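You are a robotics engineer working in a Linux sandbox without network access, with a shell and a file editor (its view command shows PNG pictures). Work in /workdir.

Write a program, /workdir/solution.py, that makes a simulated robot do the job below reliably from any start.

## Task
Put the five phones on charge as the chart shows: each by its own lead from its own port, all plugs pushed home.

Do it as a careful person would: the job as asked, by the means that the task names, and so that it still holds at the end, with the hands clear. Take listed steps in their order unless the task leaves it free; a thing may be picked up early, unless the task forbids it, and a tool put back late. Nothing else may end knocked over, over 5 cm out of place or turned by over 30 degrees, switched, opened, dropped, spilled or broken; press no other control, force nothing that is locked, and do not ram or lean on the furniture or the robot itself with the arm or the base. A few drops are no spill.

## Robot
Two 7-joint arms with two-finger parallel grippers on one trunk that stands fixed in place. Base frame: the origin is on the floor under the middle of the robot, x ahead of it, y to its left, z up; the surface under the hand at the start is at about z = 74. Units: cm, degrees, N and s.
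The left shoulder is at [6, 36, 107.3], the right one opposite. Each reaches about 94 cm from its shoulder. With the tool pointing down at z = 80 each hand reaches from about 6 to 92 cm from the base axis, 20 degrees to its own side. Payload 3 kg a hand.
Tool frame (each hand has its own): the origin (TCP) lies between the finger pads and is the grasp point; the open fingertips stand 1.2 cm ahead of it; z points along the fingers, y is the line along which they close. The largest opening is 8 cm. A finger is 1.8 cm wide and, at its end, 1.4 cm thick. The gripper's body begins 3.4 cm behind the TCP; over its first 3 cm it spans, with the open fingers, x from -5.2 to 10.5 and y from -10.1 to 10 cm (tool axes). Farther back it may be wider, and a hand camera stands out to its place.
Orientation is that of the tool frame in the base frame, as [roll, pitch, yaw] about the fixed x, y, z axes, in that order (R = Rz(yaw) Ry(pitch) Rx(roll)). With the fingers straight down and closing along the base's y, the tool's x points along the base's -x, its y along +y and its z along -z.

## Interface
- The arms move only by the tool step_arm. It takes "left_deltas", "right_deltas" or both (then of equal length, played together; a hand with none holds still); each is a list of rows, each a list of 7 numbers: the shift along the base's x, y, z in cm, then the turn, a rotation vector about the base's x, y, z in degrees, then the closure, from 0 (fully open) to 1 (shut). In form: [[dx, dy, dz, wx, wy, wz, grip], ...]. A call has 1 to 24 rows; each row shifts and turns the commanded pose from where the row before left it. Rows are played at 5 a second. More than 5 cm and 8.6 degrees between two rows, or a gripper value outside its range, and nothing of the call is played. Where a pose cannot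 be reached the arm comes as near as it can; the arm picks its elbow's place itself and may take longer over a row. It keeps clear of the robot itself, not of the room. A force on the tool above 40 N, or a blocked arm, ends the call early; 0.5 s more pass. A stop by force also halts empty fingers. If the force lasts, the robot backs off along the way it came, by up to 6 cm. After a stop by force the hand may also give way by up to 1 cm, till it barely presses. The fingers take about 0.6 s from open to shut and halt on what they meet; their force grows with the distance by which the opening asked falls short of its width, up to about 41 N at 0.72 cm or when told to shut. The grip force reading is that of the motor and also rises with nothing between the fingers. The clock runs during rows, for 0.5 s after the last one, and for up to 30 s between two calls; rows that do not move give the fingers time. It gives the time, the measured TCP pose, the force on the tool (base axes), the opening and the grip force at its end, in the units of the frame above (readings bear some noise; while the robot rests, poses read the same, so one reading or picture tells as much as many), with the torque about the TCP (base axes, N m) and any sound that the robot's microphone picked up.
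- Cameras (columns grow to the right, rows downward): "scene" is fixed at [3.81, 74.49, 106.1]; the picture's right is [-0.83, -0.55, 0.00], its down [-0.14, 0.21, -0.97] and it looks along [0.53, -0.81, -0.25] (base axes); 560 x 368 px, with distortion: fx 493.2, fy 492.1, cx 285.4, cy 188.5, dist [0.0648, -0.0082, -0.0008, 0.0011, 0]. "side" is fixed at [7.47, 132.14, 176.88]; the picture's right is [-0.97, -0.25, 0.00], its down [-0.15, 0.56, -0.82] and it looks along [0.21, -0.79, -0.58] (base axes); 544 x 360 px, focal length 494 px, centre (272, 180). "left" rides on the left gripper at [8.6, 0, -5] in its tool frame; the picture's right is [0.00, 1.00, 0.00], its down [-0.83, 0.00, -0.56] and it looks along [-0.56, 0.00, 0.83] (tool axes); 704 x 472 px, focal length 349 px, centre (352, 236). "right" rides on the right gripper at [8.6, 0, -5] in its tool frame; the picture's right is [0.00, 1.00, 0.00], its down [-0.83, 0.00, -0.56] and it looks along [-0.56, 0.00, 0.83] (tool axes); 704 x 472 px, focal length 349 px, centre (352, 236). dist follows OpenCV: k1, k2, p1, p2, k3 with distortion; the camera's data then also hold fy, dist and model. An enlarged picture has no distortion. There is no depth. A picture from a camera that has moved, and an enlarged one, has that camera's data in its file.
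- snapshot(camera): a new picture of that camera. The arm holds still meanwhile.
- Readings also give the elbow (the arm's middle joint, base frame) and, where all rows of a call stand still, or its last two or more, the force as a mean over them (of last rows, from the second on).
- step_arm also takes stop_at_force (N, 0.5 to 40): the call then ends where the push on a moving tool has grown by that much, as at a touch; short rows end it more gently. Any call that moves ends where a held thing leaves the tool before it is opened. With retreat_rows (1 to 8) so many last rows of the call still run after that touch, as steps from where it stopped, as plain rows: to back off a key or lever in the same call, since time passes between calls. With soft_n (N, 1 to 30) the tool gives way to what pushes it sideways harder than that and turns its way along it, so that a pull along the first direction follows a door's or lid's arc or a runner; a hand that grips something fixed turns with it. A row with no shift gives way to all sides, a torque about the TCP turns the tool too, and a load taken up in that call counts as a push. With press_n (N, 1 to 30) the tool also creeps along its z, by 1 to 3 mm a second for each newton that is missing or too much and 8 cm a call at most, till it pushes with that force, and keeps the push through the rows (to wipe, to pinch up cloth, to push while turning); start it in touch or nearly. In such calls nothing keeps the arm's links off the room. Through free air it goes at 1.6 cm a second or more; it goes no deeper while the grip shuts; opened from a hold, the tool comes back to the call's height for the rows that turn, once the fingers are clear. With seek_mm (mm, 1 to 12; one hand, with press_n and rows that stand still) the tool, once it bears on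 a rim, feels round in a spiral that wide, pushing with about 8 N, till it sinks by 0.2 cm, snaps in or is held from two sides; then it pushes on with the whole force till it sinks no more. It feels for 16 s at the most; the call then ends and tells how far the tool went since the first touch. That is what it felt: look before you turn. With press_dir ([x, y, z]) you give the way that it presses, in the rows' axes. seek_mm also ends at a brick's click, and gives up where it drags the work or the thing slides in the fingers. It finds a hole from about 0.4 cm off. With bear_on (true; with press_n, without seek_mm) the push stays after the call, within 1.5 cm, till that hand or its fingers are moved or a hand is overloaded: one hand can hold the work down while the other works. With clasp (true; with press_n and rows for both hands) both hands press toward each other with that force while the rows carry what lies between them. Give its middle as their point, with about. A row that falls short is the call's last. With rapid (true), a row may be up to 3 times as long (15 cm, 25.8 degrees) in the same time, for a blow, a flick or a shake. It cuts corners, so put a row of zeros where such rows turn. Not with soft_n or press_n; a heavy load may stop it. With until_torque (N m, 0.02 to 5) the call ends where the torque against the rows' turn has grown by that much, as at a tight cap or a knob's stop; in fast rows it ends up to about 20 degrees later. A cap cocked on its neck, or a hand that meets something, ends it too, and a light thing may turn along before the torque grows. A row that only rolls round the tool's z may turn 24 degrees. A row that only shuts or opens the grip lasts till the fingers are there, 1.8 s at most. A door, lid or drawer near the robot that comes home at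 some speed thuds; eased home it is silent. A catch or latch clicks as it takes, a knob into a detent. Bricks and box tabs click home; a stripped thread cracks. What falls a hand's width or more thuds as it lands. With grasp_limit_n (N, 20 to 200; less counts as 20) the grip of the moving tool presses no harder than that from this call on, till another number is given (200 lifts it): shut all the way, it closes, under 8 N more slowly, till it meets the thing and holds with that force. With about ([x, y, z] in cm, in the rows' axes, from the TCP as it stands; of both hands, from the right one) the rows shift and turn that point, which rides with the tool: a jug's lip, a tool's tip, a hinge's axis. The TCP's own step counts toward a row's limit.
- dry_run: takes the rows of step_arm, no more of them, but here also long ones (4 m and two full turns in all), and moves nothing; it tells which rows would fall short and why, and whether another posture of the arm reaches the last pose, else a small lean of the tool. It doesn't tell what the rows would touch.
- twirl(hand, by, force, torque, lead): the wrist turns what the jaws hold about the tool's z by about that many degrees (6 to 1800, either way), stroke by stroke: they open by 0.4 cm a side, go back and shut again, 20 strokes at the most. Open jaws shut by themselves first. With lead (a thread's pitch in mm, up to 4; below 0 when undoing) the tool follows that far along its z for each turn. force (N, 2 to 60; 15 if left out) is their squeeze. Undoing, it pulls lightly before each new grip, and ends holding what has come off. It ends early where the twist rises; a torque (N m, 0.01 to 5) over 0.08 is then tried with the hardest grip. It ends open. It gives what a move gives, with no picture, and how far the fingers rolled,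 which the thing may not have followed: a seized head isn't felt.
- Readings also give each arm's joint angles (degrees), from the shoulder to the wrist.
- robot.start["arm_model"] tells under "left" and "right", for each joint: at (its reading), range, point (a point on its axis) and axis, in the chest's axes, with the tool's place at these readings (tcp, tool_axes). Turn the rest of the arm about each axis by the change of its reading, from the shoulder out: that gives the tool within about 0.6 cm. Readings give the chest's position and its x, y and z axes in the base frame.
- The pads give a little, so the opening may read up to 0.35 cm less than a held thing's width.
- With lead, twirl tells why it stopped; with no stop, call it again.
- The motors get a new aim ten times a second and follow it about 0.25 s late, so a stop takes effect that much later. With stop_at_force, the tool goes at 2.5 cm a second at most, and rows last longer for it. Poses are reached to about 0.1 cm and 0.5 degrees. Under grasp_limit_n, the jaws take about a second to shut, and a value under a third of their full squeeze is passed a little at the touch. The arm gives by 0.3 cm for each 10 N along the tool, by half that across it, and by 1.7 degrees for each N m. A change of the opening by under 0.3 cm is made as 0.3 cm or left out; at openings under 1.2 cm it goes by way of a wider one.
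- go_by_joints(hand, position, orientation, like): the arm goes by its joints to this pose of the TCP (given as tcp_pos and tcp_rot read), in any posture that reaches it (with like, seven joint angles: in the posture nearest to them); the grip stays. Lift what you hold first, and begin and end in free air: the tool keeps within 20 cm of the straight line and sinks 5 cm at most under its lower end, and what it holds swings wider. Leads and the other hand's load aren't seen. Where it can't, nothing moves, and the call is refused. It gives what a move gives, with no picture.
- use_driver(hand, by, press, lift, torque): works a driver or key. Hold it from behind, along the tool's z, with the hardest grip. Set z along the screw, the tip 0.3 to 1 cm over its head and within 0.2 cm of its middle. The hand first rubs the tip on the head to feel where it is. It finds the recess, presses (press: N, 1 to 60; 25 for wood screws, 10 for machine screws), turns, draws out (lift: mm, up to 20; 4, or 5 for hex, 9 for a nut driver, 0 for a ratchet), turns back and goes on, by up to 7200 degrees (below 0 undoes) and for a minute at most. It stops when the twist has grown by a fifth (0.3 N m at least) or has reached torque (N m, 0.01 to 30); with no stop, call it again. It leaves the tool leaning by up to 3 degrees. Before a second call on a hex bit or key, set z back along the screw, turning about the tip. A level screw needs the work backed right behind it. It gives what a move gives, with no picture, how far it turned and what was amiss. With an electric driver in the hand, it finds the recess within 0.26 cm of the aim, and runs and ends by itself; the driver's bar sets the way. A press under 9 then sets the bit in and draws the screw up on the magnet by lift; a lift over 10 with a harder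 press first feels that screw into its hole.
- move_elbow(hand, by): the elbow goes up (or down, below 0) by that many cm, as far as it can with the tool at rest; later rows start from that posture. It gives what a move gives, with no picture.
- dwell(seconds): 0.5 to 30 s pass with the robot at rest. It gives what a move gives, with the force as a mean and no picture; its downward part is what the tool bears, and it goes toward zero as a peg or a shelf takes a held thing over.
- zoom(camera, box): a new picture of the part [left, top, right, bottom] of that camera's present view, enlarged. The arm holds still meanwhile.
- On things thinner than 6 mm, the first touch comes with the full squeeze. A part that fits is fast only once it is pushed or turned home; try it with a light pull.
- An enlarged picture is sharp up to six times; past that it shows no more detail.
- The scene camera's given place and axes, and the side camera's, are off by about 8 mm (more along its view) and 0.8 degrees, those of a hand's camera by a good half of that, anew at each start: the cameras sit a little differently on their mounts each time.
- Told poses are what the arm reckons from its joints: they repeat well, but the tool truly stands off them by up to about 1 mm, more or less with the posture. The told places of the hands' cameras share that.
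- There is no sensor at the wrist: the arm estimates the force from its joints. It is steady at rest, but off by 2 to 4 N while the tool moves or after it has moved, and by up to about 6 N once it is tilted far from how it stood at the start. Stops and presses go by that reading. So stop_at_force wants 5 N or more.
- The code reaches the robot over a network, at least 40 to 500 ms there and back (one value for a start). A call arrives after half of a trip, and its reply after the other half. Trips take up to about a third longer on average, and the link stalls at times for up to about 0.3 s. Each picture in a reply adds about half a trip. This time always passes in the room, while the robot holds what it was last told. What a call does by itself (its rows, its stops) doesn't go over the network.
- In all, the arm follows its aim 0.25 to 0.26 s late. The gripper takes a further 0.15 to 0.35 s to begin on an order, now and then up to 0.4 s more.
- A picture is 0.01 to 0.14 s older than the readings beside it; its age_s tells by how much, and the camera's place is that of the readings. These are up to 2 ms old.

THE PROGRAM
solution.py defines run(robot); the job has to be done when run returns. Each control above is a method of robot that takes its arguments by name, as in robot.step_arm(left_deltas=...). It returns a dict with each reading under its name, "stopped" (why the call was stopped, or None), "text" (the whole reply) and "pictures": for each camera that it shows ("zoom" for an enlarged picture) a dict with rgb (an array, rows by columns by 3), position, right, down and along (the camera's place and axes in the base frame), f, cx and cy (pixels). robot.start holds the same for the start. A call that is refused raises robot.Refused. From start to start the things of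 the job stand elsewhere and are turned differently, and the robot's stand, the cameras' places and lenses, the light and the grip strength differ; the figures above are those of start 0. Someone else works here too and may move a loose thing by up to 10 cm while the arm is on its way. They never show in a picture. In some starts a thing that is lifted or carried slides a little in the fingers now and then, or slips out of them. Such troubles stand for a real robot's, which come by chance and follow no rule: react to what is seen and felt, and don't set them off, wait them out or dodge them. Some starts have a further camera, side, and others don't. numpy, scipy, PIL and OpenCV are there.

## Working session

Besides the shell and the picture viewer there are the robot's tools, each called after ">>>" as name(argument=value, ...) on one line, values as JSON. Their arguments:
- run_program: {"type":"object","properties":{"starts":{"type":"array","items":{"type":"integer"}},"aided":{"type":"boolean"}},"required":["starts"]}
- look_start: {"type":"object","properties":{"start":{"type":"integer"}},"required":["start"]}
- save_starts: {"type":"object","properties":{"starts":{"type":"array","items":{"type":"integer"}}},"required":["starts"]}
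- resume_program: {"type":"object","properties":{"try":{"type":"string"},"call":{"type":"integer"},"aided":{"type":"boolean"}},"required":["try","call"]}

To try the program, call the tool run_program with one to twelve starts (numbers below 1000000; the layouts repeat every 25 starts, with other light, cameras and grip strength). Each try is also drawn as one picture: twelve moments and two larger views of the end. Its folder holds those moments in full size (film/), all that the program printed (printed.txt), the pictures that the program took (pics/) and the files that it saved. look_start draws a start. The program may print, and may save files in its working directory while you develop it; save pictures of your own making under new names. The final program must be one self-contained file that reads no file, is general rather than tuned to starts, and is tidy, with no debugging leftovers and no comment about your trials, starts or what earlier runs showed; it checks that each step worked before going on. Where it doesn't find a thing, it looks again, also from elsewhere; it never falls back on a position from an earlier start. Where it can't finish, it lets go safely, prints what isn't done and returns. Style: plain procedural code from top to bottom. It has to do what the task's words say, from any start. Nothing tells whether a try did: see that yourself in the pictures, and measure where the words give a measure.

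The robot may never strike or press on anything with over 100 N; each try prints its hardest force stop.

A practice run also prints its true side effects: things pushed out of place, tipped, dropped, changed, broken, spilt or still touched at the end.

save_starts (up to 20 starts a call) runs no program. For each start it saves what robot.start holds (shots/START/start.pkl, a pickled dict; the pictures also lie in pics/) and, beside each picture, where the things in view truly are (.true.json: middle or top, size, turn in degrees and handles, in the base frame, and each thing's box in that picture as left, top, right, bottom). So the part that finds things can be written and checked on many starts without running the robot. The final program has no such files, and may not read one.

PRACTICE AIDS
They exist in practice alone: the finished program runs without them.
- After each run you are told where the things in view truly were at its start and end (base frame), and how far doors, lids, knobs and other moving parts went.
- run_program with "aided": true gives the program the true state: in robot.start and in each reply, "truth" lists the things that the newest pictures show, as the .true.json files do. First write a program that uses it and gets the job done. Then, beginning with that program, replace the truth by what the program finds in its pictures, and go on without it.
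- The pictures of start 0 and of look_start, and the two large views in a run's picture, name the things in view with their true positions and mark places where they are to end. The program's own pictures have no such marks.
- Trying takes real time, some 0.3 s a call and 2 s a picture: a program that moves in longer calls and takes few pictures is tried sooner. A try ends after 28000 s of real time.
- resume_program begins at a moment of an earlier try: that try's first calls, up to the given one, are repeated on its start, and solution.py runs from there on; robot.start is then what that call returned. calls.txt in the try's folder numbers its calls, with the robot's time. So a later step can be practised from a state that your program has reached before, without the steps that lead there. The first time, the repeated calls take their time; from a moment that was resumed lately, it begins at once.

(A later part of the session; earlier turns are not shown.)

```bash
cd /workdir && sed -n 1,270p src/f_handle.py
```

```text
# ---------------------------------------------------------------- planning a hold

def hand_outline(opening):
    """Points on the fingers and on the underside of the gripper's body and camera, in the tool frame."""
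    fingers = [(x, sign * y, TIP - back) for back, thick in FINGER for x in (-0.95, 0, 0.95) for sign in (-1, 1)
               for y in opening / 2 + np.linspace(0, thick, 3)]
    body = [(x, y, -3.4) for x in np.linspace(-5.2, 3.5, 7) for y in np.linspace(-10.1, 10.1, 13)]
    camera = [(x, y, -3.7) for x in (5, 7, 9, 10.5) for y in (-3, 0, 3)]
    return np.array(fingers + body + camera)


def clearance(job, pose, opening):
    """Least distance of the hand from the fixtures and the seated plugs as it comes to pose along its fingers."""
    boxes = np.array(list(fixture_boxes(job)) + [seated_box(job, end, 3.0) for end in job.seated])
    turn = hand_turn(*pose[3:])
    points = np.concatenate([turn.apply(hand_outline(opening) - [0, 0, back]) for back in range(6)]) + pose[:3]
    boxes = boxes[(boxes[:, 0] < points.max(0) + 1).all(1) & (boxes[:, 1] > points.min(0) - 1).all(1)]
    outside = np.maximum(np.maximum(boxes[:, None, 0] - points, points - boxes[:, None, 1]), 0)
    return np.linalg.norm(outside, axis=2).min(initial=1.0)


def within_reach(job, hand, pose, spare=0.0):
    """Whether a hand can work at pose with its fingers down, and keep off the room's walls."""
    offset = from_shoulder(hand, pose)
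    return (NEAREST + spare < np.linalg.norm(offset) < FARTHEST - spare and abs(pose[1] - job.middle) < 50
            and -160 < SIDE[hand] * (pose[3] - bearing(offset)) < 140)


def covered(view, leads, points):
    """Which of the given points one of the leads covers."""
    return np.any([read_map(view, view.shares[lead], points) > 0.55 for lead in leads], axis=0)


def foreign(view, lead, points):
    """Share of the given points that leads other than this one cover; with no lead, that any lead covers."""
    return np.mean(covered(view, set(LEAD_TONES) - {lead}, points))


def touches_plugs(plugs, pose, opening):
    """Whether fingers that come down at pose and shut would meet one of the plugs."""
    for plug in plugs:
        offset = laid_out(plug.place, plug.yaw, np.linspace(-1.8, 2.0, 9), [-plug.width / 2, plug.width / 2]) - pose[:3]
        along, across = np.abs(offset @ heading(pose[3])), np.abs(offset @ heading(pose[3] + 90))
        if ((along < 1.05) & (across < opening / 2 + 1.55)).any():
            return True
    return False


def plug_hold(job, view, plug, hand):
    """Hand pose and opening with which to take a plug by its sides, or None if something is in the way. Where another
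    lead lies beside the plug, the fingertips stay above it."""
    if foreign(view, plug.lead, laid_out(plug.place, plug.yaw, np.linspace(-1.1, 1.1, 23), [-0.15, 0, 0.15])) > 0.08:
        return None
    swept = laid_out(plug.place, plug.yaw, np.linspace(-1.2, 0.8, 11), np.linspace(-1, 1, 21) * (plug.width / 2 + 0.6))
    lowest = OVER_CABLES if foreign(view, plug.lead, swept) > 0.03 else TABLE
    others = [other for other in view.plugs if np.linalg.norm(other.place - plug.place) > 0.8]
    for yaw in (plug.yaw, wrap(plug.yaw + 180)):
        for spare, roll in ((1.0, 0), (0.6, 0), (0.6, 5), (0.6, -5)):
            pose, opening = pose_at(plug.place - GRIP_BACK * heading(plug.yaw), yaw, 0, roll), plug.width + spare
            low = TABLE + TIP + 0.1 + (opening / 2 + FINGER[0][1]) * np.sin(np.radians(abs(roll)))
            pose[2] = max(low, lowest)
            if (within_reach(job, hand, pose) and clearance(job, pose, opening) > 0.2
                    and not touches_plugs(others, pose, opening)):
                return SimpleNamespace(pose=pose, opening=opening, forward=yaw == plug.yaw, spare=low + 0.45 - pose[2])
    return None


def cable_spots(view, lead):
    """Points along the bare, fairly straight stretches of a lead, each with the cable's heading there."""
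    own = view.points[view.shares[lead] > 0.5]
    spots, free = [], np.ones(len(own), bool)
    for plug in view.plugs:
        free &= np.linalg.norm(own - plug.place, axis=1) > 3.0
    while free.any():
        distance = np.linalg.norm(own - own[free.argmax()], axis=1)
        free &= distance > 0.7
        near = own[distance < 1.3]
        if len(near) * view.step ** 2 > 0.4:
            spread, axes = np.linalg.eigh(np.cov(near[:, :2].T))
            if spread[0] < 0.2 ** 2 and spread[1] > 0.55 ** 2:
                spots.append((near.mean(0), bearing(axes[:, 1])))
    return spots


def by_own_socket(job, lead, place):
    """Whether place lies where a lead comes down from one of its sockets, so that a pull there would reach it."""
    offsets = [place - job.sockets[end] for end in job.seated if end[0] == lead]
    return any(x > -12 and abs(y) < 5 for x, y, _ in offsets)


def off_charger(job, points):
    """How far points lie to the left of the charger's middle."""
    return np.asarray(points)[..., 1] - job.ports[:, 1].mean()


def hook_way(job, place, near):
    """Points through which a cable is hooked from place: out toward the robot, along itself to its plug at near, and
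    so far out there that the gripper's body will clear the charger."""
    along = np.sign(near[1] - place[1]) * max(abs(near[1] - place[1]) - 4.5, 0)
    last = min(place[0] - 5, job.front - (14 if abs(off_charger(job, near)) < 14.5 else 9))
    return place + np.array([[0, 0, 0], [-4.5, 0, 0], [-4.5, 0.8 * along, 0], [last - place[0], along, 0]])


def bare_table(view, place, yaw, sign):
    """How far to one side of a cable a fingertip finds the first bare table, or None."""
    across = np.arange(0.0, 4.5, 0.1)
    taken = covered(view, LEAD_TONES, laid_out(place, yaw, np.linspace(-1.05, 1.05, 11), sign * across)).sum(0)
    return next((across[k] for k in range(7, 28) if taken[k - 2:k + 16].sum() < 3), None)


def cable_options(job, view, lead, place, yaw, near):
    """The ways to get at a cable at one place, as (cost, way, pose, opening): pinched, or hooked from behind."""
    options, taut = [], [name for name, kind in job.seated if name != lead and kind == "oval"]
    left, right = (bare_table(view, place, yaw, sign) for sign in (1, -1))
    if left and right:
        between = laid_out(place, yaw, np.linspace(-1.05, 1.05, 11), np.arange(-right, left, 0.1))
        cost = 2 * (left + right - PINCH_OPENING) + 14 * (foreign(view, lead, between) > 0.02)
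        cost += 25 * covered(view, taut, between).any()
        middle = raised(pose_at(place + (left - right) / 2 * heading(yaw + 90)), TABLE + TIP)
        options = [(cost + abs(turn) / 60, "pinch", pose_at(middle[:3], turn), left + right)
                   for turn in (yaw, wrap(yaw + 180))]
    if place[0] > job.front - 10.5 and abs(heading(yaw)[1]) > 0.7:
        way = hook_way(job, place, near)
        swept = np.linspace(way[:-1], way[1:], 60)
        caught = covered(view, {name for name, _ in job.seated} - {lead}, swept).any()
        for beyond in (1.3, 0.9, 0.65, 0.5, 0.35):
            heel = np.array([place[0] + beyond, place[1], TABLE])
            crowd = 100 * foreign(view, None, laid_out(heel, 0, np.linspace(-0.3, 0.9, 9), np.linspace(-1.5, 1.5, 21)))
            for pitch in HOOK_PITCHES:
                pose = pose_at(heel - hand_turn(0, pitch).apply([0.9, 0, TIP]), 0, pitch)
                options.append((crowd + 15 * caught - 2 * beyond + pitch - 17, "hook", pose, 0.0))
    return options


def cable_hold(job, view, lead, near, hands=HANDS):
    """The best way for one of the hands to get at a lead's cable close to the point near; or None. Where there is no
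    room to spare, one at which the fingers may brush a phone will do, as they come down by feel."""
    options, tethered = [], any(end[0] == lead for end in job.seated)
    for place, yaw in cable_spots(view, lead):
        distance = np.linalg.norm(place - near)
        if not (tethered and (distance > 20 or by_own_socket(job, lead, place))):
            tried = sum(ramp(np.linalg.norm(place - spot), 4.5, 1.0) for spot in job.missed)
            detour = distance + tethered * max(distance - 9, 0) + 4 * tried + job.chance.uniform(0, 1)
            options += [(detour + cost, place, *rest)
                        for cost, *rest in cable_options(job, view, lead, place, yaw, near)]
    options.sort(key=lambda option: option[0])
    for give in (0.0, 0.15, 0.3):
        for _, place, way, pose, opening in options:
            able = [hand for hand in hands_for(pose) if hand in hands and within_reach(job, hand, pose)]
            if (able and clearance(job, pose - [give, 0, 0, 0, 0, 0], opening) > 0.15
                    and not touches_plugs(view.plugs, pose, opening)):
                return SimpleNamespace(hand=able[0], place=place, way=way, pose=pose, opening=opening)
    return None


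def hands_for(*poses):
    """The hands, the one on whose side the poses lie first."""
    return HANDS if sum(pose[1] for pose in poses) > 0 else HANDS[::-1]


def rank(job, end):
    """Order of work, which keeps seated leads off loose plugs and from being wound round one another."""
    phone = off_charger(job, job.sockets[end[0], "oval"])
    if end[1] == "oval":
        return (2 if phone > 0 else 3) + abs(phone) / 200
    return (1 if phone > 0 else 0) - np.sign(phone) * off_charger(job, job.sockets[end]) / 100


def too_close(job, plug):
    """Whether a plug lies so close to the phones or the charger that a hand will hardly get at it."""
    pose = raised(pose_at(plug.place - GRIP_BACK * heading(plug.yaw), plug.yaw), TABLE + TIP + 0.1)
    return clearance(job, pose, plug.width + 0.6) < 0.4


def cover_risk(job, end, points):
    """How likely a plug at points is to be in the way of the cable that will run from this end's phone."""
    socket = off_charger(job, job.sockets[end])
    aside = off_charger(job, points) * np.sign(socket)
    wake = (points[..., 0] > job.front - 13) & (aside > abs(socket) - 8) & (aside < abs(socket) + 4.5)
    return np.where(wake, 1.0, 0.3 * ((aside > -5) & (aside < abs(socket) + 1)))


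def place_cost(job, end, near, points):
    """What speaks against places for a plug that lies at near, apart from the leads that are there now."""
    ahead, aside = points[..., 0] - job.front, off_charger(job, points)
    cost = 9.0 * ((ahead > -9) | ((ahead > -12) & (np.abs(aside) < 22)) | (points[..., 0] < job.edge + 5))
    if end[1] == "flat" and (end[0], "oval") in job.seated:
        return cost + 0.2 * np.linalg.norm(points - near, axis=-1)
    side = np.sign(off_charger(job, near if end[1] == "flat" else job.sockets[end]))
    cost += 0.5 * np.clip(13 - side * aside, 0, 12)
    earlier = [other for other in job.sockets if other != end and other[1] == end[1] == "oval"
               and (other in job.seated or rank(job, other) < rank(job, end))]
    if earlier:
        cost += 3 * np.max([cover_risk(job, other, points) for other in earlier], axis=0)
    if (end[0], "flat") in job.seated:
        hub = np.array([job.front - 15, job.ports[:, 1].mean(), TABLE])
        length = max(np.linalg.norm(place - hub) for place in (near, job.sockets[end])) + 2
        return cost + 9 * (np.linalg.norm(points - hub, axis=-1) > length)
    return cost + 0.25 * np.maximum(side * (aside - off_charger(job, near)), 0)


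def clear_place(job, view, end, near, hand, lead_by=np.zeros(3)):
    """A free patch of table for a plug, close to near; hand gets there, or lead_by away from there, and it can be
    taken from there to its socket."""
    taken = np.max([share for name, share in view.shares.items() if name != end[0]], axis=0) > 0.55
    points = view.points[::5, ::5]
    room = distance_transform_edt(~taken)[::5, ::5] * view.step
    distance = np.linalg.norm(points[..., :2] - near[:2], axis=2)
    crossed = distance * read_map(view, taken, np.linspace(near[:3], points, 50)[8:]).mean(0)
    cost = 0.1 * distance + 0.5 * crossed - np.interp(room, (0, 3, 6), (0, 3, 3.7)) + place_cost(job, end, near, points)
    cost += job.chance.uniform(0, 0.4, room.shape)
    for plug in view.plugs:
        cost += 2 * (plug.lead != end[0]) * ramp(np.linalg.norm(points - plug.place, axis=2), 9, 4)
    takers = [one for one in HANDS if within_reach(job, one, pose_at(job.sockets[end]))]
    places = points.reshape(-1, 3)[np.argsort(cost.ravel())]
    return next((place for place in places if within_reach(job, hand, pose_at(place + lead_by))
                 and any(within_reach(job, one, pose_at(place), 3.0) for one in takers)), places[0])


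# ---------------------------------------------------------------- handling

def approach(job, hand, pose, opening):
    """Parks the other hand and brings this one from above to pose; True if it got there."""
    park(job, HANDS[hand == "left"])
    job.closure[hand] = 1.0 - opening / FULL_OPENING
    return swing(job, hand, raised(pose, TABLE + 17)) and move(job, hand, pose, pace=3.0)


def close_look(job, hand, pose, opening, height):
    """A fine map of the table about pose, at that height, from a hand that then stands above it; or None."""
    look = raised(pose_at(pose[:3] + 4.0 * heading(pose[3]), pose[3]), TABLE + 8.6)
    look[0] = min(look[0], job.front + 2)
    if not approach(job, hand, kept_in_reach(hand, look), opening):
        return None
    close = top_view(job, [picture(job, hand)], pose[:2] - 8, pose[:2] + 8, 0.05, height)
    close.plugs = find_plugs(close)
    return close


def lower(job, hand, pose):
    """Brings the fingers down along their length to pose, or to what they touch before; gives the height left."""
    inward = np.r_[hand_turn(*pose[3:]).apply([0, 0, 1]), 0, 0, 0]
    if not move(job, hand, pose - 5.5 * inward):
        return np.inf
    if clearance(job, pose, FULL_OPENING * (1 - job.closure[hand])) > 0.8:
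        move(job, hand, pose - 2.0 * inward, pace=2.0)
    move(job, hand, pose - 0.9 * inward, pace=0.5, stop_at_force=9)
    move(job, hand, pose, pace=0.2, stop_at_force=6)
    return hand_pose(job, hand)[2] - pose[2]


def withdraw(job, hand):
    """Takes the hand up along its fingers, clear of everything on the table."""
    for pace in (3.0, 1.0, 1.0):
        pose = hand_pose(job, hand)
        inward = np.r_[hand_turn(*pose[3:]).apply([0, 0, 1]), 0, 0, 0]
        clear = pose - max(TABLE + 8 - pose[2], 0) * inward
        move(job, hand, clear, pose_at([clear[0], clear[1], TABLE + 16], clear[3]), pace=pace)
        if hand_pose(job, hand)[2] > TABLE + 11:
            return
        shift(job, hand, [-0.5, 0, 0], 0.25, stop_at_force=10)


def let_go(job, hand, back=0.0):
    """Opens the fingers a little and takes the hand away, at first by so many cm toward the robot."""
    set_opening(job, hand, max(job.reading[hand + "_gripper_width"] + 0.6, 1.4))
    if back:
        shift(job, hand, [-back, 0, 0], 0.5)
```

```bash
cd /workdir && sed -n 270,520p src/f_handle.py; cat dev.py build.py ed.py
```

```text
        shift(job, hand, [-back, 0, 0], 0.5)
    withdraw(job, hand)


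def held_kind(job, hand, slack):
    """Which kind of plug the fingers hold squarely by its sides, if any."""
    width = job.reading[hand + "_gripper_width"]
    return next((kind for kind, size in PLUGS.items() if abs(width - size["held"]) < slack), None)


def holds_plug(job, hand):
    return job.reading[hand + "_gripper_width"] > 0.55


def grip_plug(job, hand, hold):
    """Shuts the fingers on a plug, higher up if a cable or the table spoils the hold."""
    for _ in range(2):
        if set_opening(job, hand, 0.0) < 1.0 or held_kind(job, hand, 0.035):
            return
        set_opening(job, hand, hold.opening)
        move(job, hand, raised(hold.pose, OVER_CABLES))
    set_opening(job, hand, 0.0)


def carry(job, hand, goal):
    """Carries what the hand holds over the other leads to above goal; True if it still holds it."""
    width, start = job.reading[hand + "_gripper_width"], raised(hand_pose(job, hand), CARRY_Z)
    goal = raised(goal, CARRY_Z)
    way = [start] + [np.r_[min(pose[0], job.front - 6), pose[1:4], 0, 0] for pose in (start, goal)] + [goal]
    return move(job, hand, *way, pace=2.5) and abs(job.reading[hand + "_gripper_width"] - width) < 0.2


def lay_down(job, hand, place, yaw):
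    """Puts the held plug on the table."""
    goal = pose_at([place[0], place[1], TABLE + TIP + 0.1], yaw)
    if carry(job, hand, goal) and move(job, hand, raised(goal, goal[2] + 2.5), pace=2.0):
        move(job, hand, goal, pace=0.3, stop_at_force=7)
    let_go(job, hand)


def draw_pinched(job, view, end, near, hand, start):
    """Slides a pinched cable a little along itself, then lifts it over to free table."""
    lead_by = (start[:3] - near) * [1, 1, 0]
    length = np.linalg.norm(lead_by)
    away = 4.0 * lead_by / length
    place = clear_place(job, view, end, near + away, hand, lead_by)
    trailing = 0.5 * max(length - 4, 0) * heading(bearing(place - near))
    drawn = raised(start + np.r_[min(away[0], 0), away[1], 0, 0, 0, 0], start[2] + 0.7)
    goal = raised(pose_at(place + lead_by + trailing, start[3]), start[2] + 0.7)
    for pose in (drawn, goal):
        pose[0] = np.clip(pose[0], job.edge + 3, max(job.front - 6, start[0]))
    way = [drawn, raised(0.7 * drawn + 0.3 * goal, start[2] + 2.5), raised(goal, start[2] + 2.5), goal]
    way = [pose for pose in kept_in_reach(hand, way) if clearance(job, pose, PINCH_OPENING) > 0.15]
    for socket in (job.sockets[other] for other in job.seated if other[0] == end[0]):
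        slack = max(np.linalg.norm(start[:3] - socket) + 1, 42 - 1.3 * length)
        way = [pose for pose in way if np.linalg.norm(pose[:3] - socket) < slack]
    move(job, hand, raised(start, drawn[2]), *way, pace=0.5, stop_at_force=9)


def drag_cable(job, view, end, near):
    """Draws a lead, by its cable, toward free table, so that the plug at near can be taken."""
    rough = cable_hold(job, view, end[0], near)
    if rough is None:
        return None
    hand = rough.hand
    close = close_look(job, hand, rough.pose, rough.opening, CABLE / 2)
    if close is None:
        return withdraw(job, hand)
    close.plugs += view.plugs
    hold = cable_hold(job, close, end[0], near, [hand])
    job.missed.append((hold or rough).place)
    if hold is None:
        return withdraw(job, hand)
    job.closure[hand] = 1.0 - hold.opening / FULL_OPENING
    if lower(job, hand, hold.pose - [0, 0, 0.15, 0, 0, 0]) < (0.8 if hold.way == "hook" else 0.45):
        start = raised(hold.pose, hand_pose(job, hand)[2] + 0.06)
        if hold.way == "hook":
            way = [start + np.r_[point - hold.place, 0, 0, 0] for point in hook_way(job, hold.place, near)]
            move(job, hand, *kept_in_reach(hand, way), pace=0.5, stop_at_force=15)
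        elif move(job, hand, start) and set_opening(job, hand, LIGHT_PINCH) < 1.0:
            draw_pinched(job, view, end, near, hand, start)
    if hold.way == "pinch":
        set_opening(job, hand, hold.opening)
    return withdraw(job, hand)


def push_phone_back(job, name, drawn_out):
    """Slides a phone that its lead has drawn out back into its rack, with a finger on each side of its socket."""
    home = pose_at(job.phones[name] + [-0.9, 0, -0.7])
    behind = home - [drawn_out + 1.2, 0, 0, 0, 0, 0]
    hand = max(hands_for(home), key=lambda hand: within_reach(job, hand, home))
    job.pushed_back += 1
    if approach(job, hand, raised(behind, TABLE + 9), 2.6) and move(job, hand, behind, pace=0.5, stop_at_force=8):
        move(job, hand, home + [0.8, 0, 0, 0, 0, 0], pace=0.2, stop_at_force=15)
        shift(job, hand, [-0.8, 0, 0], 0.5)
    withdraw(job, hand)


def roll_flat(job, hand, end, hold):
    """Rolls a plug that stands on edge over under one fingertip, the way it leans, till the fingers drop round its
    sides; then grips it."""
    width, middle = PLUGS[end[1]]["width"], raised(hold.pose * [1, 1, 1, 1, 0, 0], TABLE + TIP)
    side = np.r_[heading(middle[3] + 90), 0, 0, 0]
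    if min(clearance(job, middle + sign * 1.6 * side, width) for sign in (-1, 1)) < 0.15:
        return
    set_opening(job, hand, width + 0.6)
    pic = picture(job, hand, HELD_BOX)
    side *= np.sign(fit_held_plug(pic, pic, end[1], rolls=(-60, -40, 40, 60))[5]) * (1 if job.tries[end] % 3 else -1)
    over = raised(middle, middle[2] + width + 0.7)
    move(job, hand, over, over - (width / 2 + 0.55) * side)
    set_opening(job, hand, width - 0.05)
    shift(job, hand, -1.4 * UP, 0.15, stop_at_force=5)
    for _ in range(4):
        if hand_pose(job, hand)[2] > middle[2] + 0.3:
            shift(job, hand, 0.7 * side[:3], 0.1, press_n=10)
    shift(job, hand, 0.12 * UP, 0.5)
    set_opening(job, hand, 0.0)


def square_up(job, hand, kind, roll):
    """Levels a plug that its cable has twisted or tipped: holds it lightly and rolls it against the table."""
    pose = hand_pose(job, hand)
    set_opening(job, hand, PLUGS[kind]["width"] + 0.6)
    move(job, hand, raised(pose, TABLE + TIP + 0.36))
    set_opening(job, hand, PLUGS[kind]["width"] - 0.18)
    aside = np.clip(0.03 * roll, -0.35, 0.35) * heading(pose[3] + 90)
    move(job, hand, raised(pose + np.r_[aside, 0, 0, 0], TABLE + TIP - 0.25), pace=0.1, stop_at_force=18)
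    shift(job, hand, 0.25 * UP, 0.5)
    set_opening(job, hand, 0.0)


def measure_hold(job, hand, most_roll=12):
    """Pose in the fingers of a plug gripped on the table, and the camera's error in it; None if it lies askew."""
    for may_level in (True, False):
        kind = held_kind(job, hand, 0.08)
        if kind is None:
            return None
        pic = picture(job, hand, HELD_BOX)
        lying = TABLE + PLUGS[kind]["height"] / 2 - pic["pose"][2]
        held = fit_held_plug(pic, pic, kind, (GRIP_BACK, 0, lying + 0.1))
        askew = abs(held[5]) > most_roll or held[4] < -12
        if not (askew and may_level and clearance(job, pic["pose"], PLUGS[kind]["width"] + 0.6) > 0.3):
            break
        square_up(job, hand, kind, held[5])
    drop = lying - held[2]
    error = np.median(job.drops[hand]) * SIGHT_LINE
    if abs(held[4]) < 2.1 and abs(drop - error[2]) < 0.18:
        job.drops[hand].append(drop)
        error = drop * SIGHT_LINE
    level = abs(held[4]) < 14 and abs(held[5]) < 22 and abs(held[1]) < 0.17 and abs(drop) < 0.7
    return (held + error, error) if level else None


def pick_up(job, hand, end, hold):
    """Grips a plug so that it can be plugged in; gives what measure_hold makes of the hold."""
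    grip_plug(job, hand, hold)
    measured = measure_hold(job, hand)
    if measured is not None and not 0.0 < measured[0][0] < 0.7:
        better = hold.pose + np.r_[(measured[0][0] - 0.3) * heading(hold.pose[3]), 0, 0, 0]
        if clearance(job, better, hold.opening) > 0.15:
            set_opening(job, hand, hold.opening)
            hold.pose = better
            move(job, hand, raised(better, hand_pose(job, hand)[2]), pace=0.5)
            grip_plug(job, hand, hold)
            measured = measure_hold(job, hand)
    if measured is None and holds_plug(job, hand):
        roll_flat(job, hand, end, hold)
        measured = measure_hold(job, hand, 22)
    return measured


def push(job, hand, depth, force):
    """Pushes the held plug straight ahead until it meets that force; True if it snapped home."""
    shift(job, hand, [depth, 0, 0], 0.1, stop_at_force=force)
    return "snap" in str(job.reading.get("heard"))


def aim(job, hand, end, ready, known, error):
    """Looks at the held plug and its socket; gives the hand's pose with the plug's nose at the hole, or None."""
    pics = [picture(job, hand, HELD_BOX) for pose in (ready + [-0.6, 0, 0.5, 0, 0, 0], ready)
            if move(job, hand, pose, pace=1.5)]
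    if len(pics) < 2:
        return None
    first, pic = pics
    held = fit_held_plug(first, pic, end[1], (known - error)[:3]) + error
    slid = held - known
    if abs(slid[:3] @ [0.55, 0, 0.83]) < 0.05 and np.linalg.norm(slid[:3]) < 0.25 and abs(slid[4]) < 1.6:
        held[[0, 2, 4]] = known[[0, 2, 4]]
    if not (-0.3 < held[0] < 1.0 and -1.55 < held[2] < 0 and abs(held[4]) < 20 and abs(held[5]) < 27):
        return None
    point, clarity = sight_socket(pic, job.sockets[end] + 0.2 * UP, end[1], 0.35)
    hole = np.array(job.sockets[end])
    if clarity > 2.0:
        hole[1] = point[1]
    middle = hole - (BODY / 2 + PLUGS[end[1]]["nose"]) * heading(0)
    for share in (0.8, 0.6, 0.4):
        level = (0, -held[4], -share * held[5] * (abs(held[5]) > 7))
        touch = pose_at(middle - turned(*level).apply(held[:3]), *level)
        if clearance(job, touch, PLUGS[end[1]]["held"]) > 0:
            break
    return touch + hand_pose(job, hand) - pic["pose"]


def plug_in(job, hand, end, held, error):
    """Takes the held plug to its socket and pushes it home; True if it snapped in. Each miss shifts the next aim."""
    nose = PLUGS[end[1]]["nose"]
    ready = pose_at(job.sockets[end] - [held[0] + BODY / 2 + nose + 1.3, 0, held[2]])
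    if not carry(job, hand, ready - [0.8, 0, 0, 0, 0, 0]):
        return False
    for probe in PROBES if job.tries[end] % 3 else PROBES[1:]:
        touch = aim(job, hand, end, ready, held, error)
        if touch is None or not held_kind(job, hand, 0.1):
            return False
        if not move(job, hand, touch + [-0.45, *probe, 0, 0, 0], pace=1.0):
            return False
        if push(job, hand, 2.3, 20) or (hand_pose(job, hand)[0] - touch[0] > 0.17 and push(job, hand, 1.5, 30)):
            job.snapped.add(end)
            job.seated.add(end)
            return True
        beyond = hand_pose(job, hand)[0] - touch[0]
        shift(job, hand, [-0.6 - beyond, 0, 0], 0.5)
        if beyond > 0.45:
            return False
    job.tries[end] += 2
    return False


def take_turn(job, view, end, plug, hand, seat):
    """Looks closely at a plug and picks it up; plugs it in if seat, else lays it where it is easy to take."""
    lead, hold = end[0], plug_hold(job, view, plug, hand)
    close = close_look(job, hand, hold.pose, hold.opening, 0.6)
    seen = [one for one in (close.plugs if close else [])
            if one.lead == lead and np.linalg.norm(one.place - plug.place) < 2]
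    hold = plug_hold(job, close, seen[0], hand) if seen else None
    if hold is not None:
        job.closure[hand] = 1.0 - hold.opening / FULL_OPENING
    if hold is None or lower(job, hand, hold.pose) > hold.spare:
        job.hemmed_in = end if seen or job.tries[end] % 2 == 0 else None
        return withdraw(job, hand)
    if seat and hold.forward and within_reach(job, hand, pose_at(job.sockets[end])):
        measured = pick_up(job, hand, end, hold)
        end = (lead, held_kind(job, hand, 0.08) if measured else end[1])
        if measured and end not in job.seated and plug_in(job, hand, end, *measured):
            return let_go(job, hand, 0.4)
    else:
        grip_plug(job, hand, hold)
    if not holds_plug(job, hand):
        return let_go(job, hand)
    place = clear_place(job, view, end, hold.pose[:3], hand)
    outward = np.clip(bearing(place - [job.edge, job.middle, 0]), -80, 80)
    return lay_down(job, hand, place, outward if hold.forward else np.sign(hold.pose[3] or 1) * 100)


# ================= development hooks
import traceback, pickle, time, functools
np.set_printoptions(precision=2,suppress=True,linewidth=200)
DEV=SimpleNamespace(n=0,job=None,calls=0,log=open('log.txt','w'),save=True)
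def say(*a):
    print(f"[{DEV.calls} {DEV.job.reading['t']:.0f}]",*a,file=DEV.log,flush=True)
def keep(fname, obj):
    if DEV.save: pickle.dump(obj, open(fname+'.pkl','wb'))
class Spy:
    def __init__(s, robot): s.r=robot; s.truth={}; s.last={}; s.Refused=robot.Refused; s.start=robot.start; s.e=0
    def __getattr__(s, n):
        f=getattr(s.r,n)
        def g(**k):
            try: r=f(**k)
            except s.Refused as e: say('      REFUSED',n,str(e)[:150]); DEV.calls+=1; raise
            DEV.calls+=1
            if n in('snapshot','zoom'):
                s.last={t['name']:t for t in r.get('truth') or []}; s.truth.update(s.last)
            if r.get('heard') and r['heard']!='snap': say('      HEARD',r['heard'])
            if r.get('stopped') and 'as was asked' not in r['stopped']: say('      STOPPED',r['stopped'][:90],[f.name for f in traceback.extract_stack() if f.name not in('g','play','move')][-2:],r['left_force'],r['right_force'])
            elif r.get('stopped') and any(f.name in('draw_pinched','drag_cable') for f in traceback.extract_stack()[-4:]): say('      touch',r['stopped'][:40])
            if n=='move_elbow': say('      RAISED',k['hand'],DEV.job.reading[k['hand']+'_elbow'],r[k['hand']+'_elbow'])
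            if n=='step_arm':
                if 'short' in r['text']: say('      SHORT',[l for l in r['text'].split('\n') if 'short' in l][0][:200])
                for h in HANDS:
                    e=r[h+'_elbow']
                    if e[2]<108 or (e[1]<-50 and abs(e[1]-s.e)>2): say('      ELBOW',h,e,r[h+'_tcp_pos']); s.e=e[1]
            return r
        return g
def state(job): return {k:v for k,v in vars(job).items() if k not in('robot','reading')}
def rel(p):
    p=np.array(p,float); p[:3]-=[DEV.job.front,DEV.job.middle,TABLE]; return p
def hook(name, before=None, after=None):
    f=globals()[name]
    def g(*a,**k):
        if before: before(*a,**k)
        r=f(*a,**k)
        if after: after(r,*a,**k)
        return r
    globals()[name]=g
def _pic(r,job,hand,box=None):
    keep(f'p{DEV.calls:03d}_{hand}',dict(r,truth=job.robot.last,hand=hand_pose(job,hand)))
hook('picture',after=_pic)
def _over(r,job):
    keep(f's{DEV.calls:03d}',state(job))
    say('overview seated',len(job.seated),' '.join(f"{p.lead[0]}({rel(p.place)[0]:.0f},{rel(p.place)[1]:.0f},{p.yaw:.0f},{p.width:.1f})" for p in r.plugs),'|',' '.join(f"{n[0]}{n.split()[1][0].upper()}{t['foot_top_z'][1]-t['foot_top_z'][0]:.1f}" for n,t in job.robot.truth.items() if 'plug' in n and t['foot_top_z'][1]-t['foot_top_z'][0]>1.12))
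hook('overview',after=_over)
def _surv(r,job):
    say('survey',r,job.mount,job.chart); say('  front',getattr(job,'front',0),getattr(job,'middle',0),getattr(job,'edge',0))
    if not r: say('  ',{k:(round(v[0],2),round(v[1],2)) for k,v in job.phones.items()}.__repr__().replace('np.float64',''),job.ports[[0,4],:2].ravel())
hook('survey',after=_surv)
hook('take_turn',before=lambda job,view,end,plug,hand,seat: say('TURN',end,hand,'try',job.tries[end],seat))
hook('drag_cable',before=lambda job,view,end,near: say('DRAG',*end,rel(near)))
hook('cable_hold',after=lambda r,*a: say('   hold' if len(a)>4 or r is None else '   rough',r and (r.hand,r.way,rel(r.pose)[[0,1,3]],round(float(np.linalg.norm(r.place-a[3])),1))))
hook('lower',after=lambda r,job,hand,pose: say('   lower',rel(pose),'left %.2f'%r,'HIGH' if abs(pose[2]-OVER_CABLES)<1e-6 else ''))
hook('set_opening',after=lambda r,job,hand,o: o<0.5 and say('   width',r))
hook('lay_down',before=lambda job,hand,place,yaw: say('   LAY',rel(place),round(yaw)))
hook('clear_place',after=lambda r,*a: say('   place',rel(r)))
hook('push_phone_back',before=lambda job,name,d: say('PUSHBACK',name,round(d,1)))
def _gap(r,pic,socket,kind):
    t=[(n,t['centre'][0],t['yaw'],t['tilt']) for n,t in DEV.job.robot.last.items() if kind in n and abs(t['centre'][1]-socket[1])<1]
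    say('GAP %.3f'%r,t); keep(f'g{DEV.calls:03d}',(pic,socket,kind,t))
hook('seat_gap',after=_gap)
hook('press_home',before=lambda job,end: (say('PRESS',end),setattr(DEV,'touch',pose_at(job.sockets[end]+[-1.5,0,0.75]))))
hook('square_up',before=lambda *a: say('   SQUARE'))
hook('roll_flat',after=lambda r,job,hand,*a: say('   FLATTEN True',job.reading[hand+'_gripper_width']))
class Capped(BaseException): pass
def _cap(job,view):
    if sum(job.tries.values())>=DEV.cap: raise Capped()
hook('next_step',before=_cap); DEV.cap=32
def _true(pose):
    return [(turned(*pose[3:]).inv().apply(np.array(t['centre'])-pose[:3])+[0.1*('oval' in n),0,0],t['tilt']-90) for n,t in DEV.job.robot.last.items() if 'plug' in n and np.linalg.norm(np.array(t['centre'])-pose[:3])<2]
hook('fit_held_plug',after=lambda r,a,b,kind,*x,**k: say('   fit',r[[0,1,2,4,5]],str(_true(b['pose'])).replace('array','')))
hook('measure_hold',after=lambda r,job,hand,*a: say('   held',r and (r[0][[0,1,2,4]],round(float(r[1][2]),2)),job.reading[hand+'_gripper_force']))
def _ss(r,pic,place,kind,search):
    if search==0.35: say('   socket',(r[0]-place)[1:],'%.1f'%r[1])
hook('sight_socket',after=_ss)
def _aim(r,job,hand,end,ready,known,scale):
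    DEV.touch=r
    if r is None: say('   AIM none')
    else: say('   aim',(r-ready)[[0,1,2,4]]-[1.3,0,0,0])
hook('aim',after=_aim)
hook('push',after=lambda r,job,hand,depth,force: say('   push',force,r,(hand_pose(job,hand)-DEV.touch)[:3],job.reading[hand+'_gripper_width']))
_new_job=new_job
def new_job(robot):
    DEV.job=_new_job(Spy(robot)); return DEV.job
_run=run
def run(robot):
    t0=time.time()
    try: _go(robot)
    except Capped: print('capped')
    job=DEV.job
    print('seated',len(job.seated),'turns',sum(job.tries.values()),'t',job.reading['t'],'real',round(time.time()-t0),'pressed',dict(job.pressed),'gaps',np.array(list(job.gaps.values())))
def _go(robot):
    if RESUME is None: _run(robot)
    else:
        job=DEV.job=SimpleNamespace(robot=Spy(robot),reading=robot.start,**pickle.loads(RESUME[1])); DEV.calls=RESUME[0]
        job.missed=getattr(job,'missed',[]); job.pushed_back=0; job.hemmed_in=None; job.resting=getattr(job,'resting',{})
        job.reading=robot.dwell(seconds=0.5); DEV.calls+=1
        DEV.cap+=sum(job.tries.values())
        work(job)
import sys,glob,ast,builtins
src=''.join(open(f).read() for f in sorted(glob.glob('/workdir/src/*.py')))
mode=sys.argv[1] if len(sys.argv)>1 else 'dev'
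if mode!='final':
    src+=open('/workdir/dev.py').read()
    if mode=='resume':
        D,n=sys.argv[2],int(sys.argv[3]); src+=f"RESUME=({n},{open(f'{D}/s{n:03d}.pkl','rb').read()!r})\n"
    else: src+='RESUME=None\n'
    if sys.argv[-1].startswith('exp'): src+=open(sys.argv[-1]).read()
open('/workdir/solution.py','w').write(src)
import symtable
g={}; exec(compile(src.replace("open('log.txt','w')","None"),'s','exec'),g)
def walk(t):
    for s in t.get_symbols():
        if s.is_global() and s.is_referenced() and s.get_name() not in g and not hasattr(builtins,s.get_name()): print('undefined',s.get_name(),'in',t.get_name())
    for c in t.get_children(): walk(c)
walk(symtable.symtable(src,'s','exec')); print(len(src.split('\n')),'lines')
import re
def sub(path, old, new, count=1):
    s=open(path).read()
    assert s.count(old)>=1, (path, old[:60])
    open(path,'w').write(s.replace(old,new,count))
def subfn(path, name, new):
    s=open(path).read()
    m=re.search(r'^def '+name+r'\(.*?(?=^\n\n|\Z)', s, re.S|re.M)
    assert m, name
    open(path,'w').write(s[:m.start()]+new.strip('\n')+'\n'+s[m.end():])
```

```bash
cd /workdir && cat cl.py fp.py tv.py; ls runs/045_start12421 | head -50; ls runs/045_start12503/s*.pkl
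```

```text
import glob,pickle,sys,numpy as np
from PIL import Image
exec(''.join(open(f).read() for f in sorted(glob.glob('/workdir/src/*.py'))))
np.set_printoptions(precision=2,suppress=True,linewidth=200)
COL=dict(blue=(60,90,255),pink=(255,120,200),white=(255,255,255),orange=(255,140,0),green=(0,200,80))
def paint(v):
    return np.clip(sum(v.shares[l][...,None]*np.array(c) for l,c in COL.items())+(~v.seen)[...,None]*40,0,255).astype(np.uint8)[::-1,::-1]
def getjob(d,n):
    f=max(f for f in glob.glob(d+'/s[0-9]*.pkl') if int(f[-7:-4])<=n)
    return SimpleNamespace(**pickle.load(open(f,'rb')))
def getpic(d,n): return pickle.load(open(glob.glob(d+f'/p{n:03d}_*.pkl')[0],'rb'))
if __name__=='__main__':
    d='runs/045_start12421'
    job=getjob(d,75); p=getpic(d,75)
    c=np.array([job.front-25.7,job.middle+11.45])
    v=top_view(job,[p],c-8,c+8,0.05,0.6); v.plugs=find_plugs(v)
    plug=[q for q in v.plugs if q.lead=='green'][0]; print(plug)
    swept = laid_out(plug.place, plug.yaw, np.linspace(-1.2, 0.8, 11), np.linspace(-1, 1, 21) * (plug.width / 2 + 0.6))
    print(foreign(v,'green',swept))
    rgb=np.nan_to_num(sample(p['rgb'],project(p,v.points))).astype(np.uint8)[::-1,::-1]
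    a=np.hstack([rgb,paint(v)])
    job=getjob(d,172); pics=[getpic(d,171),getpic(d,172)]
    v=top_view(job,pics,[job.edge,job.middle-54],[job.front+3,job.middle+54],0.1)
    b=paint(v)
    t=[t for n,t in pics[0]['truth'].items() if n=='pink flat plug'][0]
    px=project(pics[0],np.array(t['centre'])+[0,0,0.4]).astype(int); print(pics[0]['rgb'][px[1],px[0]],pics[0]['rgb'][px[1],px[0]+30],tones(pics[0]['rgb'][px[1],px[0]],pics[0]['rgb'][px[1],px[0]+30]))
    W=max(a.shape[1],b.shape[1]); pad=lambda m:np.pad(m,((0,0),(0,W-m.shape[1]),(0,0)))
    Image.fromarray(np.vstack([pad(a),pad(b)])).save('view/a.png')
import glob,pickle,sys,numpy as np
from PIL import Image
exec(''.join(open(f).read() for f in sorted(glob.glob('/workdir/src/*.py'))))
np.set_printoptions(precision=2,suppress=True,linewidth=200)
d=sys.argv[1]
P={int(f.split('/')[-1][1:4]):pickle.load(open(f,'rb')) for f in glob.glob(d+'/p0[0-2]*.pkl')}
for n in sorted(P):
    p=P[n]
    if p['table'] is None: p['table']=table_colour(p,44,50)
    print(n,p['table'],{k:v[:2] for k,v in find_phones([p]).items()})
Image.fromarray(np.vstack([np.hstack([P[a]['rgb'],P[b]['rgb']]) for a,b in((3,4),(13,14),(17,18))])).save('view/a.png')
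import sys,json,glob,re,numpy as np,cv2
from PIL import Image
import solution as S
def load(f):
    p=json.load(open(f.replace('.png','.json')))
    return dict(rgb=np.array(Image.open(f).convert('RGB')),**{k:np.array(p[k],float) for k in('position','right','down','along')},f=p.get('f') or p.get('fx'),cx=p['cx'],cy=p['cy'])
d,front,mid=sys.argv[1],float(sys.argv[2]),float(sys.argv[3]); lo,hi=int(sys.argv[4]),int(sys.argv[5])
ims=[]
for f in sorted(glob.glob(d+'/pics/*_left.png')):
    n=int(f.split('/')[-1][:3]); g=f.replace('%03d_left'%n,'%03d_right'%(n+1))
    if not(lo<=n<=hi) or not glob.glob(g): continue
    pts=S.grid_points(np.arange(front+3,front-36,-0.13),np.arange(mid+48,mid-48,-0.13),74.4)
    a,b=(np.nan_to_num(S.sample(p['rgb'],S.project(p,pts))) for p in(load(f),load(g)))
    im=np.ascontiguousarray(np.where((pts[...,1:2]>mid),a,b).astype(np.uint8))
    cv2.putText(im,str(n),(5,25),0,0.8,(255,0,0),2); ims.append(im)
while len(ims)%2: ims.append(ims[0]*0)
Image.fromarray(np.vstack([np.hstack(ims[k:k+2]) for k in range(0,len(ims),2)])).save('view/a.png')
calls.txt
film
film.png
log.txt
p003_left.pkl
p004_right.pkl
p013_left.pkl
p014_right.pkl
p017_left.pkl
p018_right.pkl
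p022_right.pkl
p024_right.pkl
p027_left.pkl
p028_right.pkl
p032_left.pkl
p040_left.pkl
p041_right.pkl
p045_right.pkl
p053_left.pkl
p054_right.pkl
p058_right.pkl
p070_left.pkl
p071_right.pkl
p075_right.pkl
p081_right.pkl
p084_right.pkl
p086_right.pkl
p094_left.pkl
p095_right.pkl
p099_left.pkl
p112_left.pkl
p113_right.pkl
p117_left.pkl
p123_left.pkl
p126_left.pkl
p128_left.pkl
p136_left.pkl
p137_right.pkl
p141_left.pkl
p154_left.pkl
p155_right.pkl
p159_left.pkl
p171_left.pkl
p172_right.pkl
p176_left.pkl
p188_left.pkl
p189_right.pkl
p193_left.pkl
p205_left.pkl
p206_right.pkl
runs/045_start12503/s028.pkl
runs/045_start12503/s037.pkl
runs/045_start12503/s051.pkl
runs/045_start12503/s065.pkl
runs/045_start12503/s079.pkl
runs/045_start12503/s103.pkl
runs/045_start12503/s117.pkl
runs/045_start12503/s135.pkl
runs/045_start12503/s153.pkl
runs/045_start12503/s167.pkl
runs/045_start12503/s176.pkl
runs/045_start12503/s194.pkl
runs/045_start12503/s212.pkl
runs/045_start12503/s230.pkl
runs/045_start12503/s248.pkl
runs/045_start12503/s266.pkl
runs/045_start12503/s280.pkl
runs/045_start12503/s294.pkl
runs/045_start12503/s308.pkl
runs/045_start12503/s324.pkl
runs/045_start12503/s341.pkl
runs/045_start12503/s359.pkl
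runs/045_start12503/s377.pkl
runs/045_start12503/s402.pkl
runs/045_start12503/s426.pkl
runs/045_start12503/s442.pkl
runs/045_start12503/s460.pkl
runs/045_start12503/s478.pkl
runs/045_start12503/s495.pkl
runs/045_start12503/s519.pkl
runs/045_start12503/s543.pkl
runs/045_start12503/s561.pkl
runs/045_start12503/s585.pkl
runs/045_start12503/s603.pkl
runs/045_start12503/s627.pkl
```

```bash
cd /workdir && cp -r src src_v045 && cat > e46.py <<'EOF'
from ed import sub, subfn
# A: phones stand in one row
sub('src/c_fixed.py','''def find_phones(pics):
    """Rough socket place of each phone that the pictures from above show, by its case's colour."""
    step = 0.1
    xs, ys = np.arange(35.0, 92.0, step), np.arange(-70.0, 70.0, step)
''','''def find_phones(pics, nearest=35.0, farthest=92.0):
    """Rough socket place of each phone that the pictures from above show between two values of x, by its colour."""
    step = 0.1
    xs, ys = np.arange(nearest - 2, farthest + 7, step), np.arange(-70.0, 70.0, step)
''')
sub('src/c_fixed.py','''            score = (answers.min(0) + answers.mean(0)) / 2
''','''            score = (answers.min(0) + answers.mean(0)) / 2 * ((xs >= nearest) & (xs <= farthest))[:, None]
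''')
sub('src/e_survey.py','''    """Finds the phones roughly, from wherever the bench stands; True if all were seen."""
''','''    """Finds the row of phones roughly, from wherever the bench stands; True if all were seen."""
''')
sub('src/e_survey.py','''        found = find_phones(pics)
        if found:
            note_phones(job, found)
''','''        row = sorted(place[0] for name, place in find_phones(pics).items() if name != "grey")
        if len(row) > 2:
            note_phones(job, find_phones(pics, row[1] - 2.5, row[1] + 2.5))
''')
sub('src/e_survey.py','job.resting = find_phones(pics)','job.resting = find_phones(pics, job.front - 2.5, job.front + 2.5)')
sub('src/e_survey.py','''    shifts = {name: place - job.resting[name] for name, place in find_phones(pics).items() if name in job.resting}
    drawn_out = {name: -x for name, (x, y, _) in shifts.items() if -13 < x < -0.55 and abs(y) < 1.0}
''','''    found = find_phones(pics, job.front - 13, job.front + 2.5)
    shifts = {name: found[name] - place for name, place in job.resting.items() if name in found}
    drawn_out = {name: -x for name, (x, y, _) in shifts.items() if x < -0.55 and abs(y) < 1.0}
''')
# B: burnt-out colours
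sub('src/a_head.py','''PHONE_TONES = {''','''BURNT_OUT, BURNT_PINK = 243, (0.12, 0.09, 0.19)
PHONE_TONES = {''')
subfn('src/d_leads.py','lead_shares','''
def lead_shares(rgb, table_rgb):
    """How much of each lead's colour pixels hold. In strong light the pale leads burn out, pink first in its red."""
    tone, burnt = tones(rgb, table_rgb), np.nan_to_num(rgb) > BURNT_OUT
    shares = {lead: hue_share(tone, wanted) for lead, wanted in LEAD_TONES.items() if lead != "white"}
    shares["pink"] = np.maximum(shares["pink"], hue_share(tone, BURNT_PINK, 28.0) * (burnt[..., 0] & ~burnt[..., 1]))
    tint = np.hypot(tone[..., 1] - LEAD_TONES["white"][1], tone[..., 2] - LEAD_TONES["white"][2])
    shares["white"] = np.maximum(np.nan_to_num(ramp(tone[..., 0], 0.04, 0.24) * ramp(tint, 0.24, 0.16)), burnt[..., 1])
    return shares
''')
sub('src/d_leads.py','''    tone = np.full(points.shape, np.nan, np.float32)
''','''    colour, ground = np.full((2, *points.shape), np.nan, np.float32)
''')
sub('src/d_leads.py','''        tone[aside < nearest] = tones(rgb, table + 0.5)[aside < nearest]
        nearest = np.minimum(nearest, aside)
    return SimpleNamespace(points=points, step=step, shares=lead_shares(tone), seen=np.isfinite(nearest))
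''','''        better, nearest = aside < nearest, np.minimum(nearest, aside)
        colour[better], ground[better] = rgb[better], table[better] + 0.5
    return SimpleNamespace(points=points, step=step, shares=lead_shares(colour, ground), seen=np.isfinite(nearest))
''')
sub('src/e_survey.py','lead_shares(tones(body, np.median(table, axis=0)))','lead_shares(body, np.median(table, axis=0))')
# C: high grip sooner
sub('src/f_handle.py','''(plug.width / 2 + 0.6))
    lowest = OVER_CABLES if foreign(view, plug.lead, swept) > 0.03 else TABLE''','''(plug.width / 2 + 0.8))
    lowest = OVER_CABLES if foreign(view, plug.lead, swept) > 0.008 else TABLE''')
# E
sub('src/g_run.py','''    top = np.nan_to_num(sample(pic["rgb"], project(pic, laid_out(socket + 0.4 * UP, 0, along, across))))
    top = cv2.GaussianBlur(np.log(top + 12), (0, 0), 1.5)
''','''    pixels = project(pic, laid_out(socket + 0.4 * UP, 0, along, across))
    top = sample(pic["rgb"], np.clip(pixels, 0, np.subtract(pic["rgb"].shape[1::-1], 2)))
    top = cv2.GaussianBlur(np.log(top + 12), (0, 0), 1.5)
''')
EOF
python3 e46.py && python3 cl.py && for d in runs/045_start12503 runs/045_start12710; do python3 fp.py $d; done; python3 cl.py
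```

```text
namespace(lead='green', score=3.4401512145996094, place=array([45.74,  4.92, 74.6 ]), yaw=np.float64(105.0), width=np.float64(1.5999999999999999))
0.025974025974025976
[252 199 206] [229 197 161] [0.12 0.08 0.19]
3 [157.35 142.1  115.51] {'red': array([55.8, 33. ]), 'teal': array([55.9, 24.6]), 'yellow': array([ 56.2, -10.4]), 'grey': array([91.3, 23.9])}
4 [145.6  128.49 101.04] {'red': array([87.8, -3. ]), 'yellow': array([55.9, -9.6]), 'purple': array([ 55.9, -17.6]), 'grey': array([ 56. , -25.7])}
13 [157.35 142.1  115.51] {'red': array([56.1, 33.2]), 'teal': array([56.2, 24.8])}
14 [145.6  128.49 101.04] {'yellow': array([56.2, -9.7]), 'purple': array([ 56.3, -18.2]), 'grey': array([ 64.9, -26.5])}
17 [150.13 136.22 112.14] {'red': array([54.9, 33.2]), 'teal': array([54.8, 24.9]), 'grey': array([73.1, 22.3])}
18 [148.06 131.85 104.22] {'yellow': array([ 54.8, -10. ]), 'purple': array([ 56.3, -18.3]), 'grey': array([ 56.4, -26.7])}
22 [150.13 136.22 112.14] {}
24 [150.13 136.22 112.14] {'red': array([89.8, -6.3]), 'yellow': array([64.8, -9.9]), 'purple': array([ 64.8, -18.3]), 'grey': array([72.6, 23.4])}
27 [150.13 136.22 112.14] {'red': array([56.1, 33.1]), 'teal': array([56.2, 24.8])}
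28 [148.06 131.85 104.22] {'yellow': array([56.2, -9.7]), 'purple': array([ 56.3, -18.2]), 'grey': array([ 56.4, -26.6])}
3 [178.29 159.8  125.49] {'red': array([61.2, 27.9]), 'teal': array([61.1, 19.8]), 'yellow': array([ 60.6, -13.8]), 'grey': array([84.2, 17. ])}
4 [138.43 124.52  99.41] {'yellow': array([ 60.7, -15. ]), 'purple': array([ 60.7, -23.1]), 'grey': array([ 60.8, -31.3])}
13 [178.29 159.8  125.49] {'red': array([61.3, 28.3]), 'teal': array([61.4, 19.9])}
14 [138.43 124.52  99.41] {'yellow': array([ 61.1, -15. ]), 'purple': array([ 61.1, -23.3]), 'grey': array([ 61.2, -31.7])}
17 [187.03 167.48 130.87] {'red': array([59.9, 28.3]), 'teal': array([60. , 19.9])}
18 [126.14 114.    91.35] {'yellow': array([ 59.7, -15. ]), 'purple': array([ 61.2, -23.3]), 'grey': array([ 61.2, -31.5])}
22 [187.03 167.48 130.87] {'teal': array([61.4, 19.9]), 'grey': array([80.4, -2.3])}
24 [187.03 167.48 130.87] {'red': array([69.2, 28.1]), 'yellow': array([ 69.3, -14.9]), 'purple': array([ 69.4, -23.3])}
27 [187.03 167.48 130.87] {'red': array([61.4, 28.3]), 'teal': array([61.4, 19.9])}
28 [126.14 114.    91.35] {'yellow': array([ 61.1, -14.9]), 'purple': array([ 61.1, -23.3]), 'grey': array([ 61.1, -31.7])}
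namespace(lead='green', score=3.4401512145996094, place=array([45.74,  4.92, 74.6 ]), yaw=np.float64(105.0), width=np.float64(1.5999999999999999))
0.025974025974025976
[252 199 206] [229 197 161] [0.12 0.08 0.19]
```

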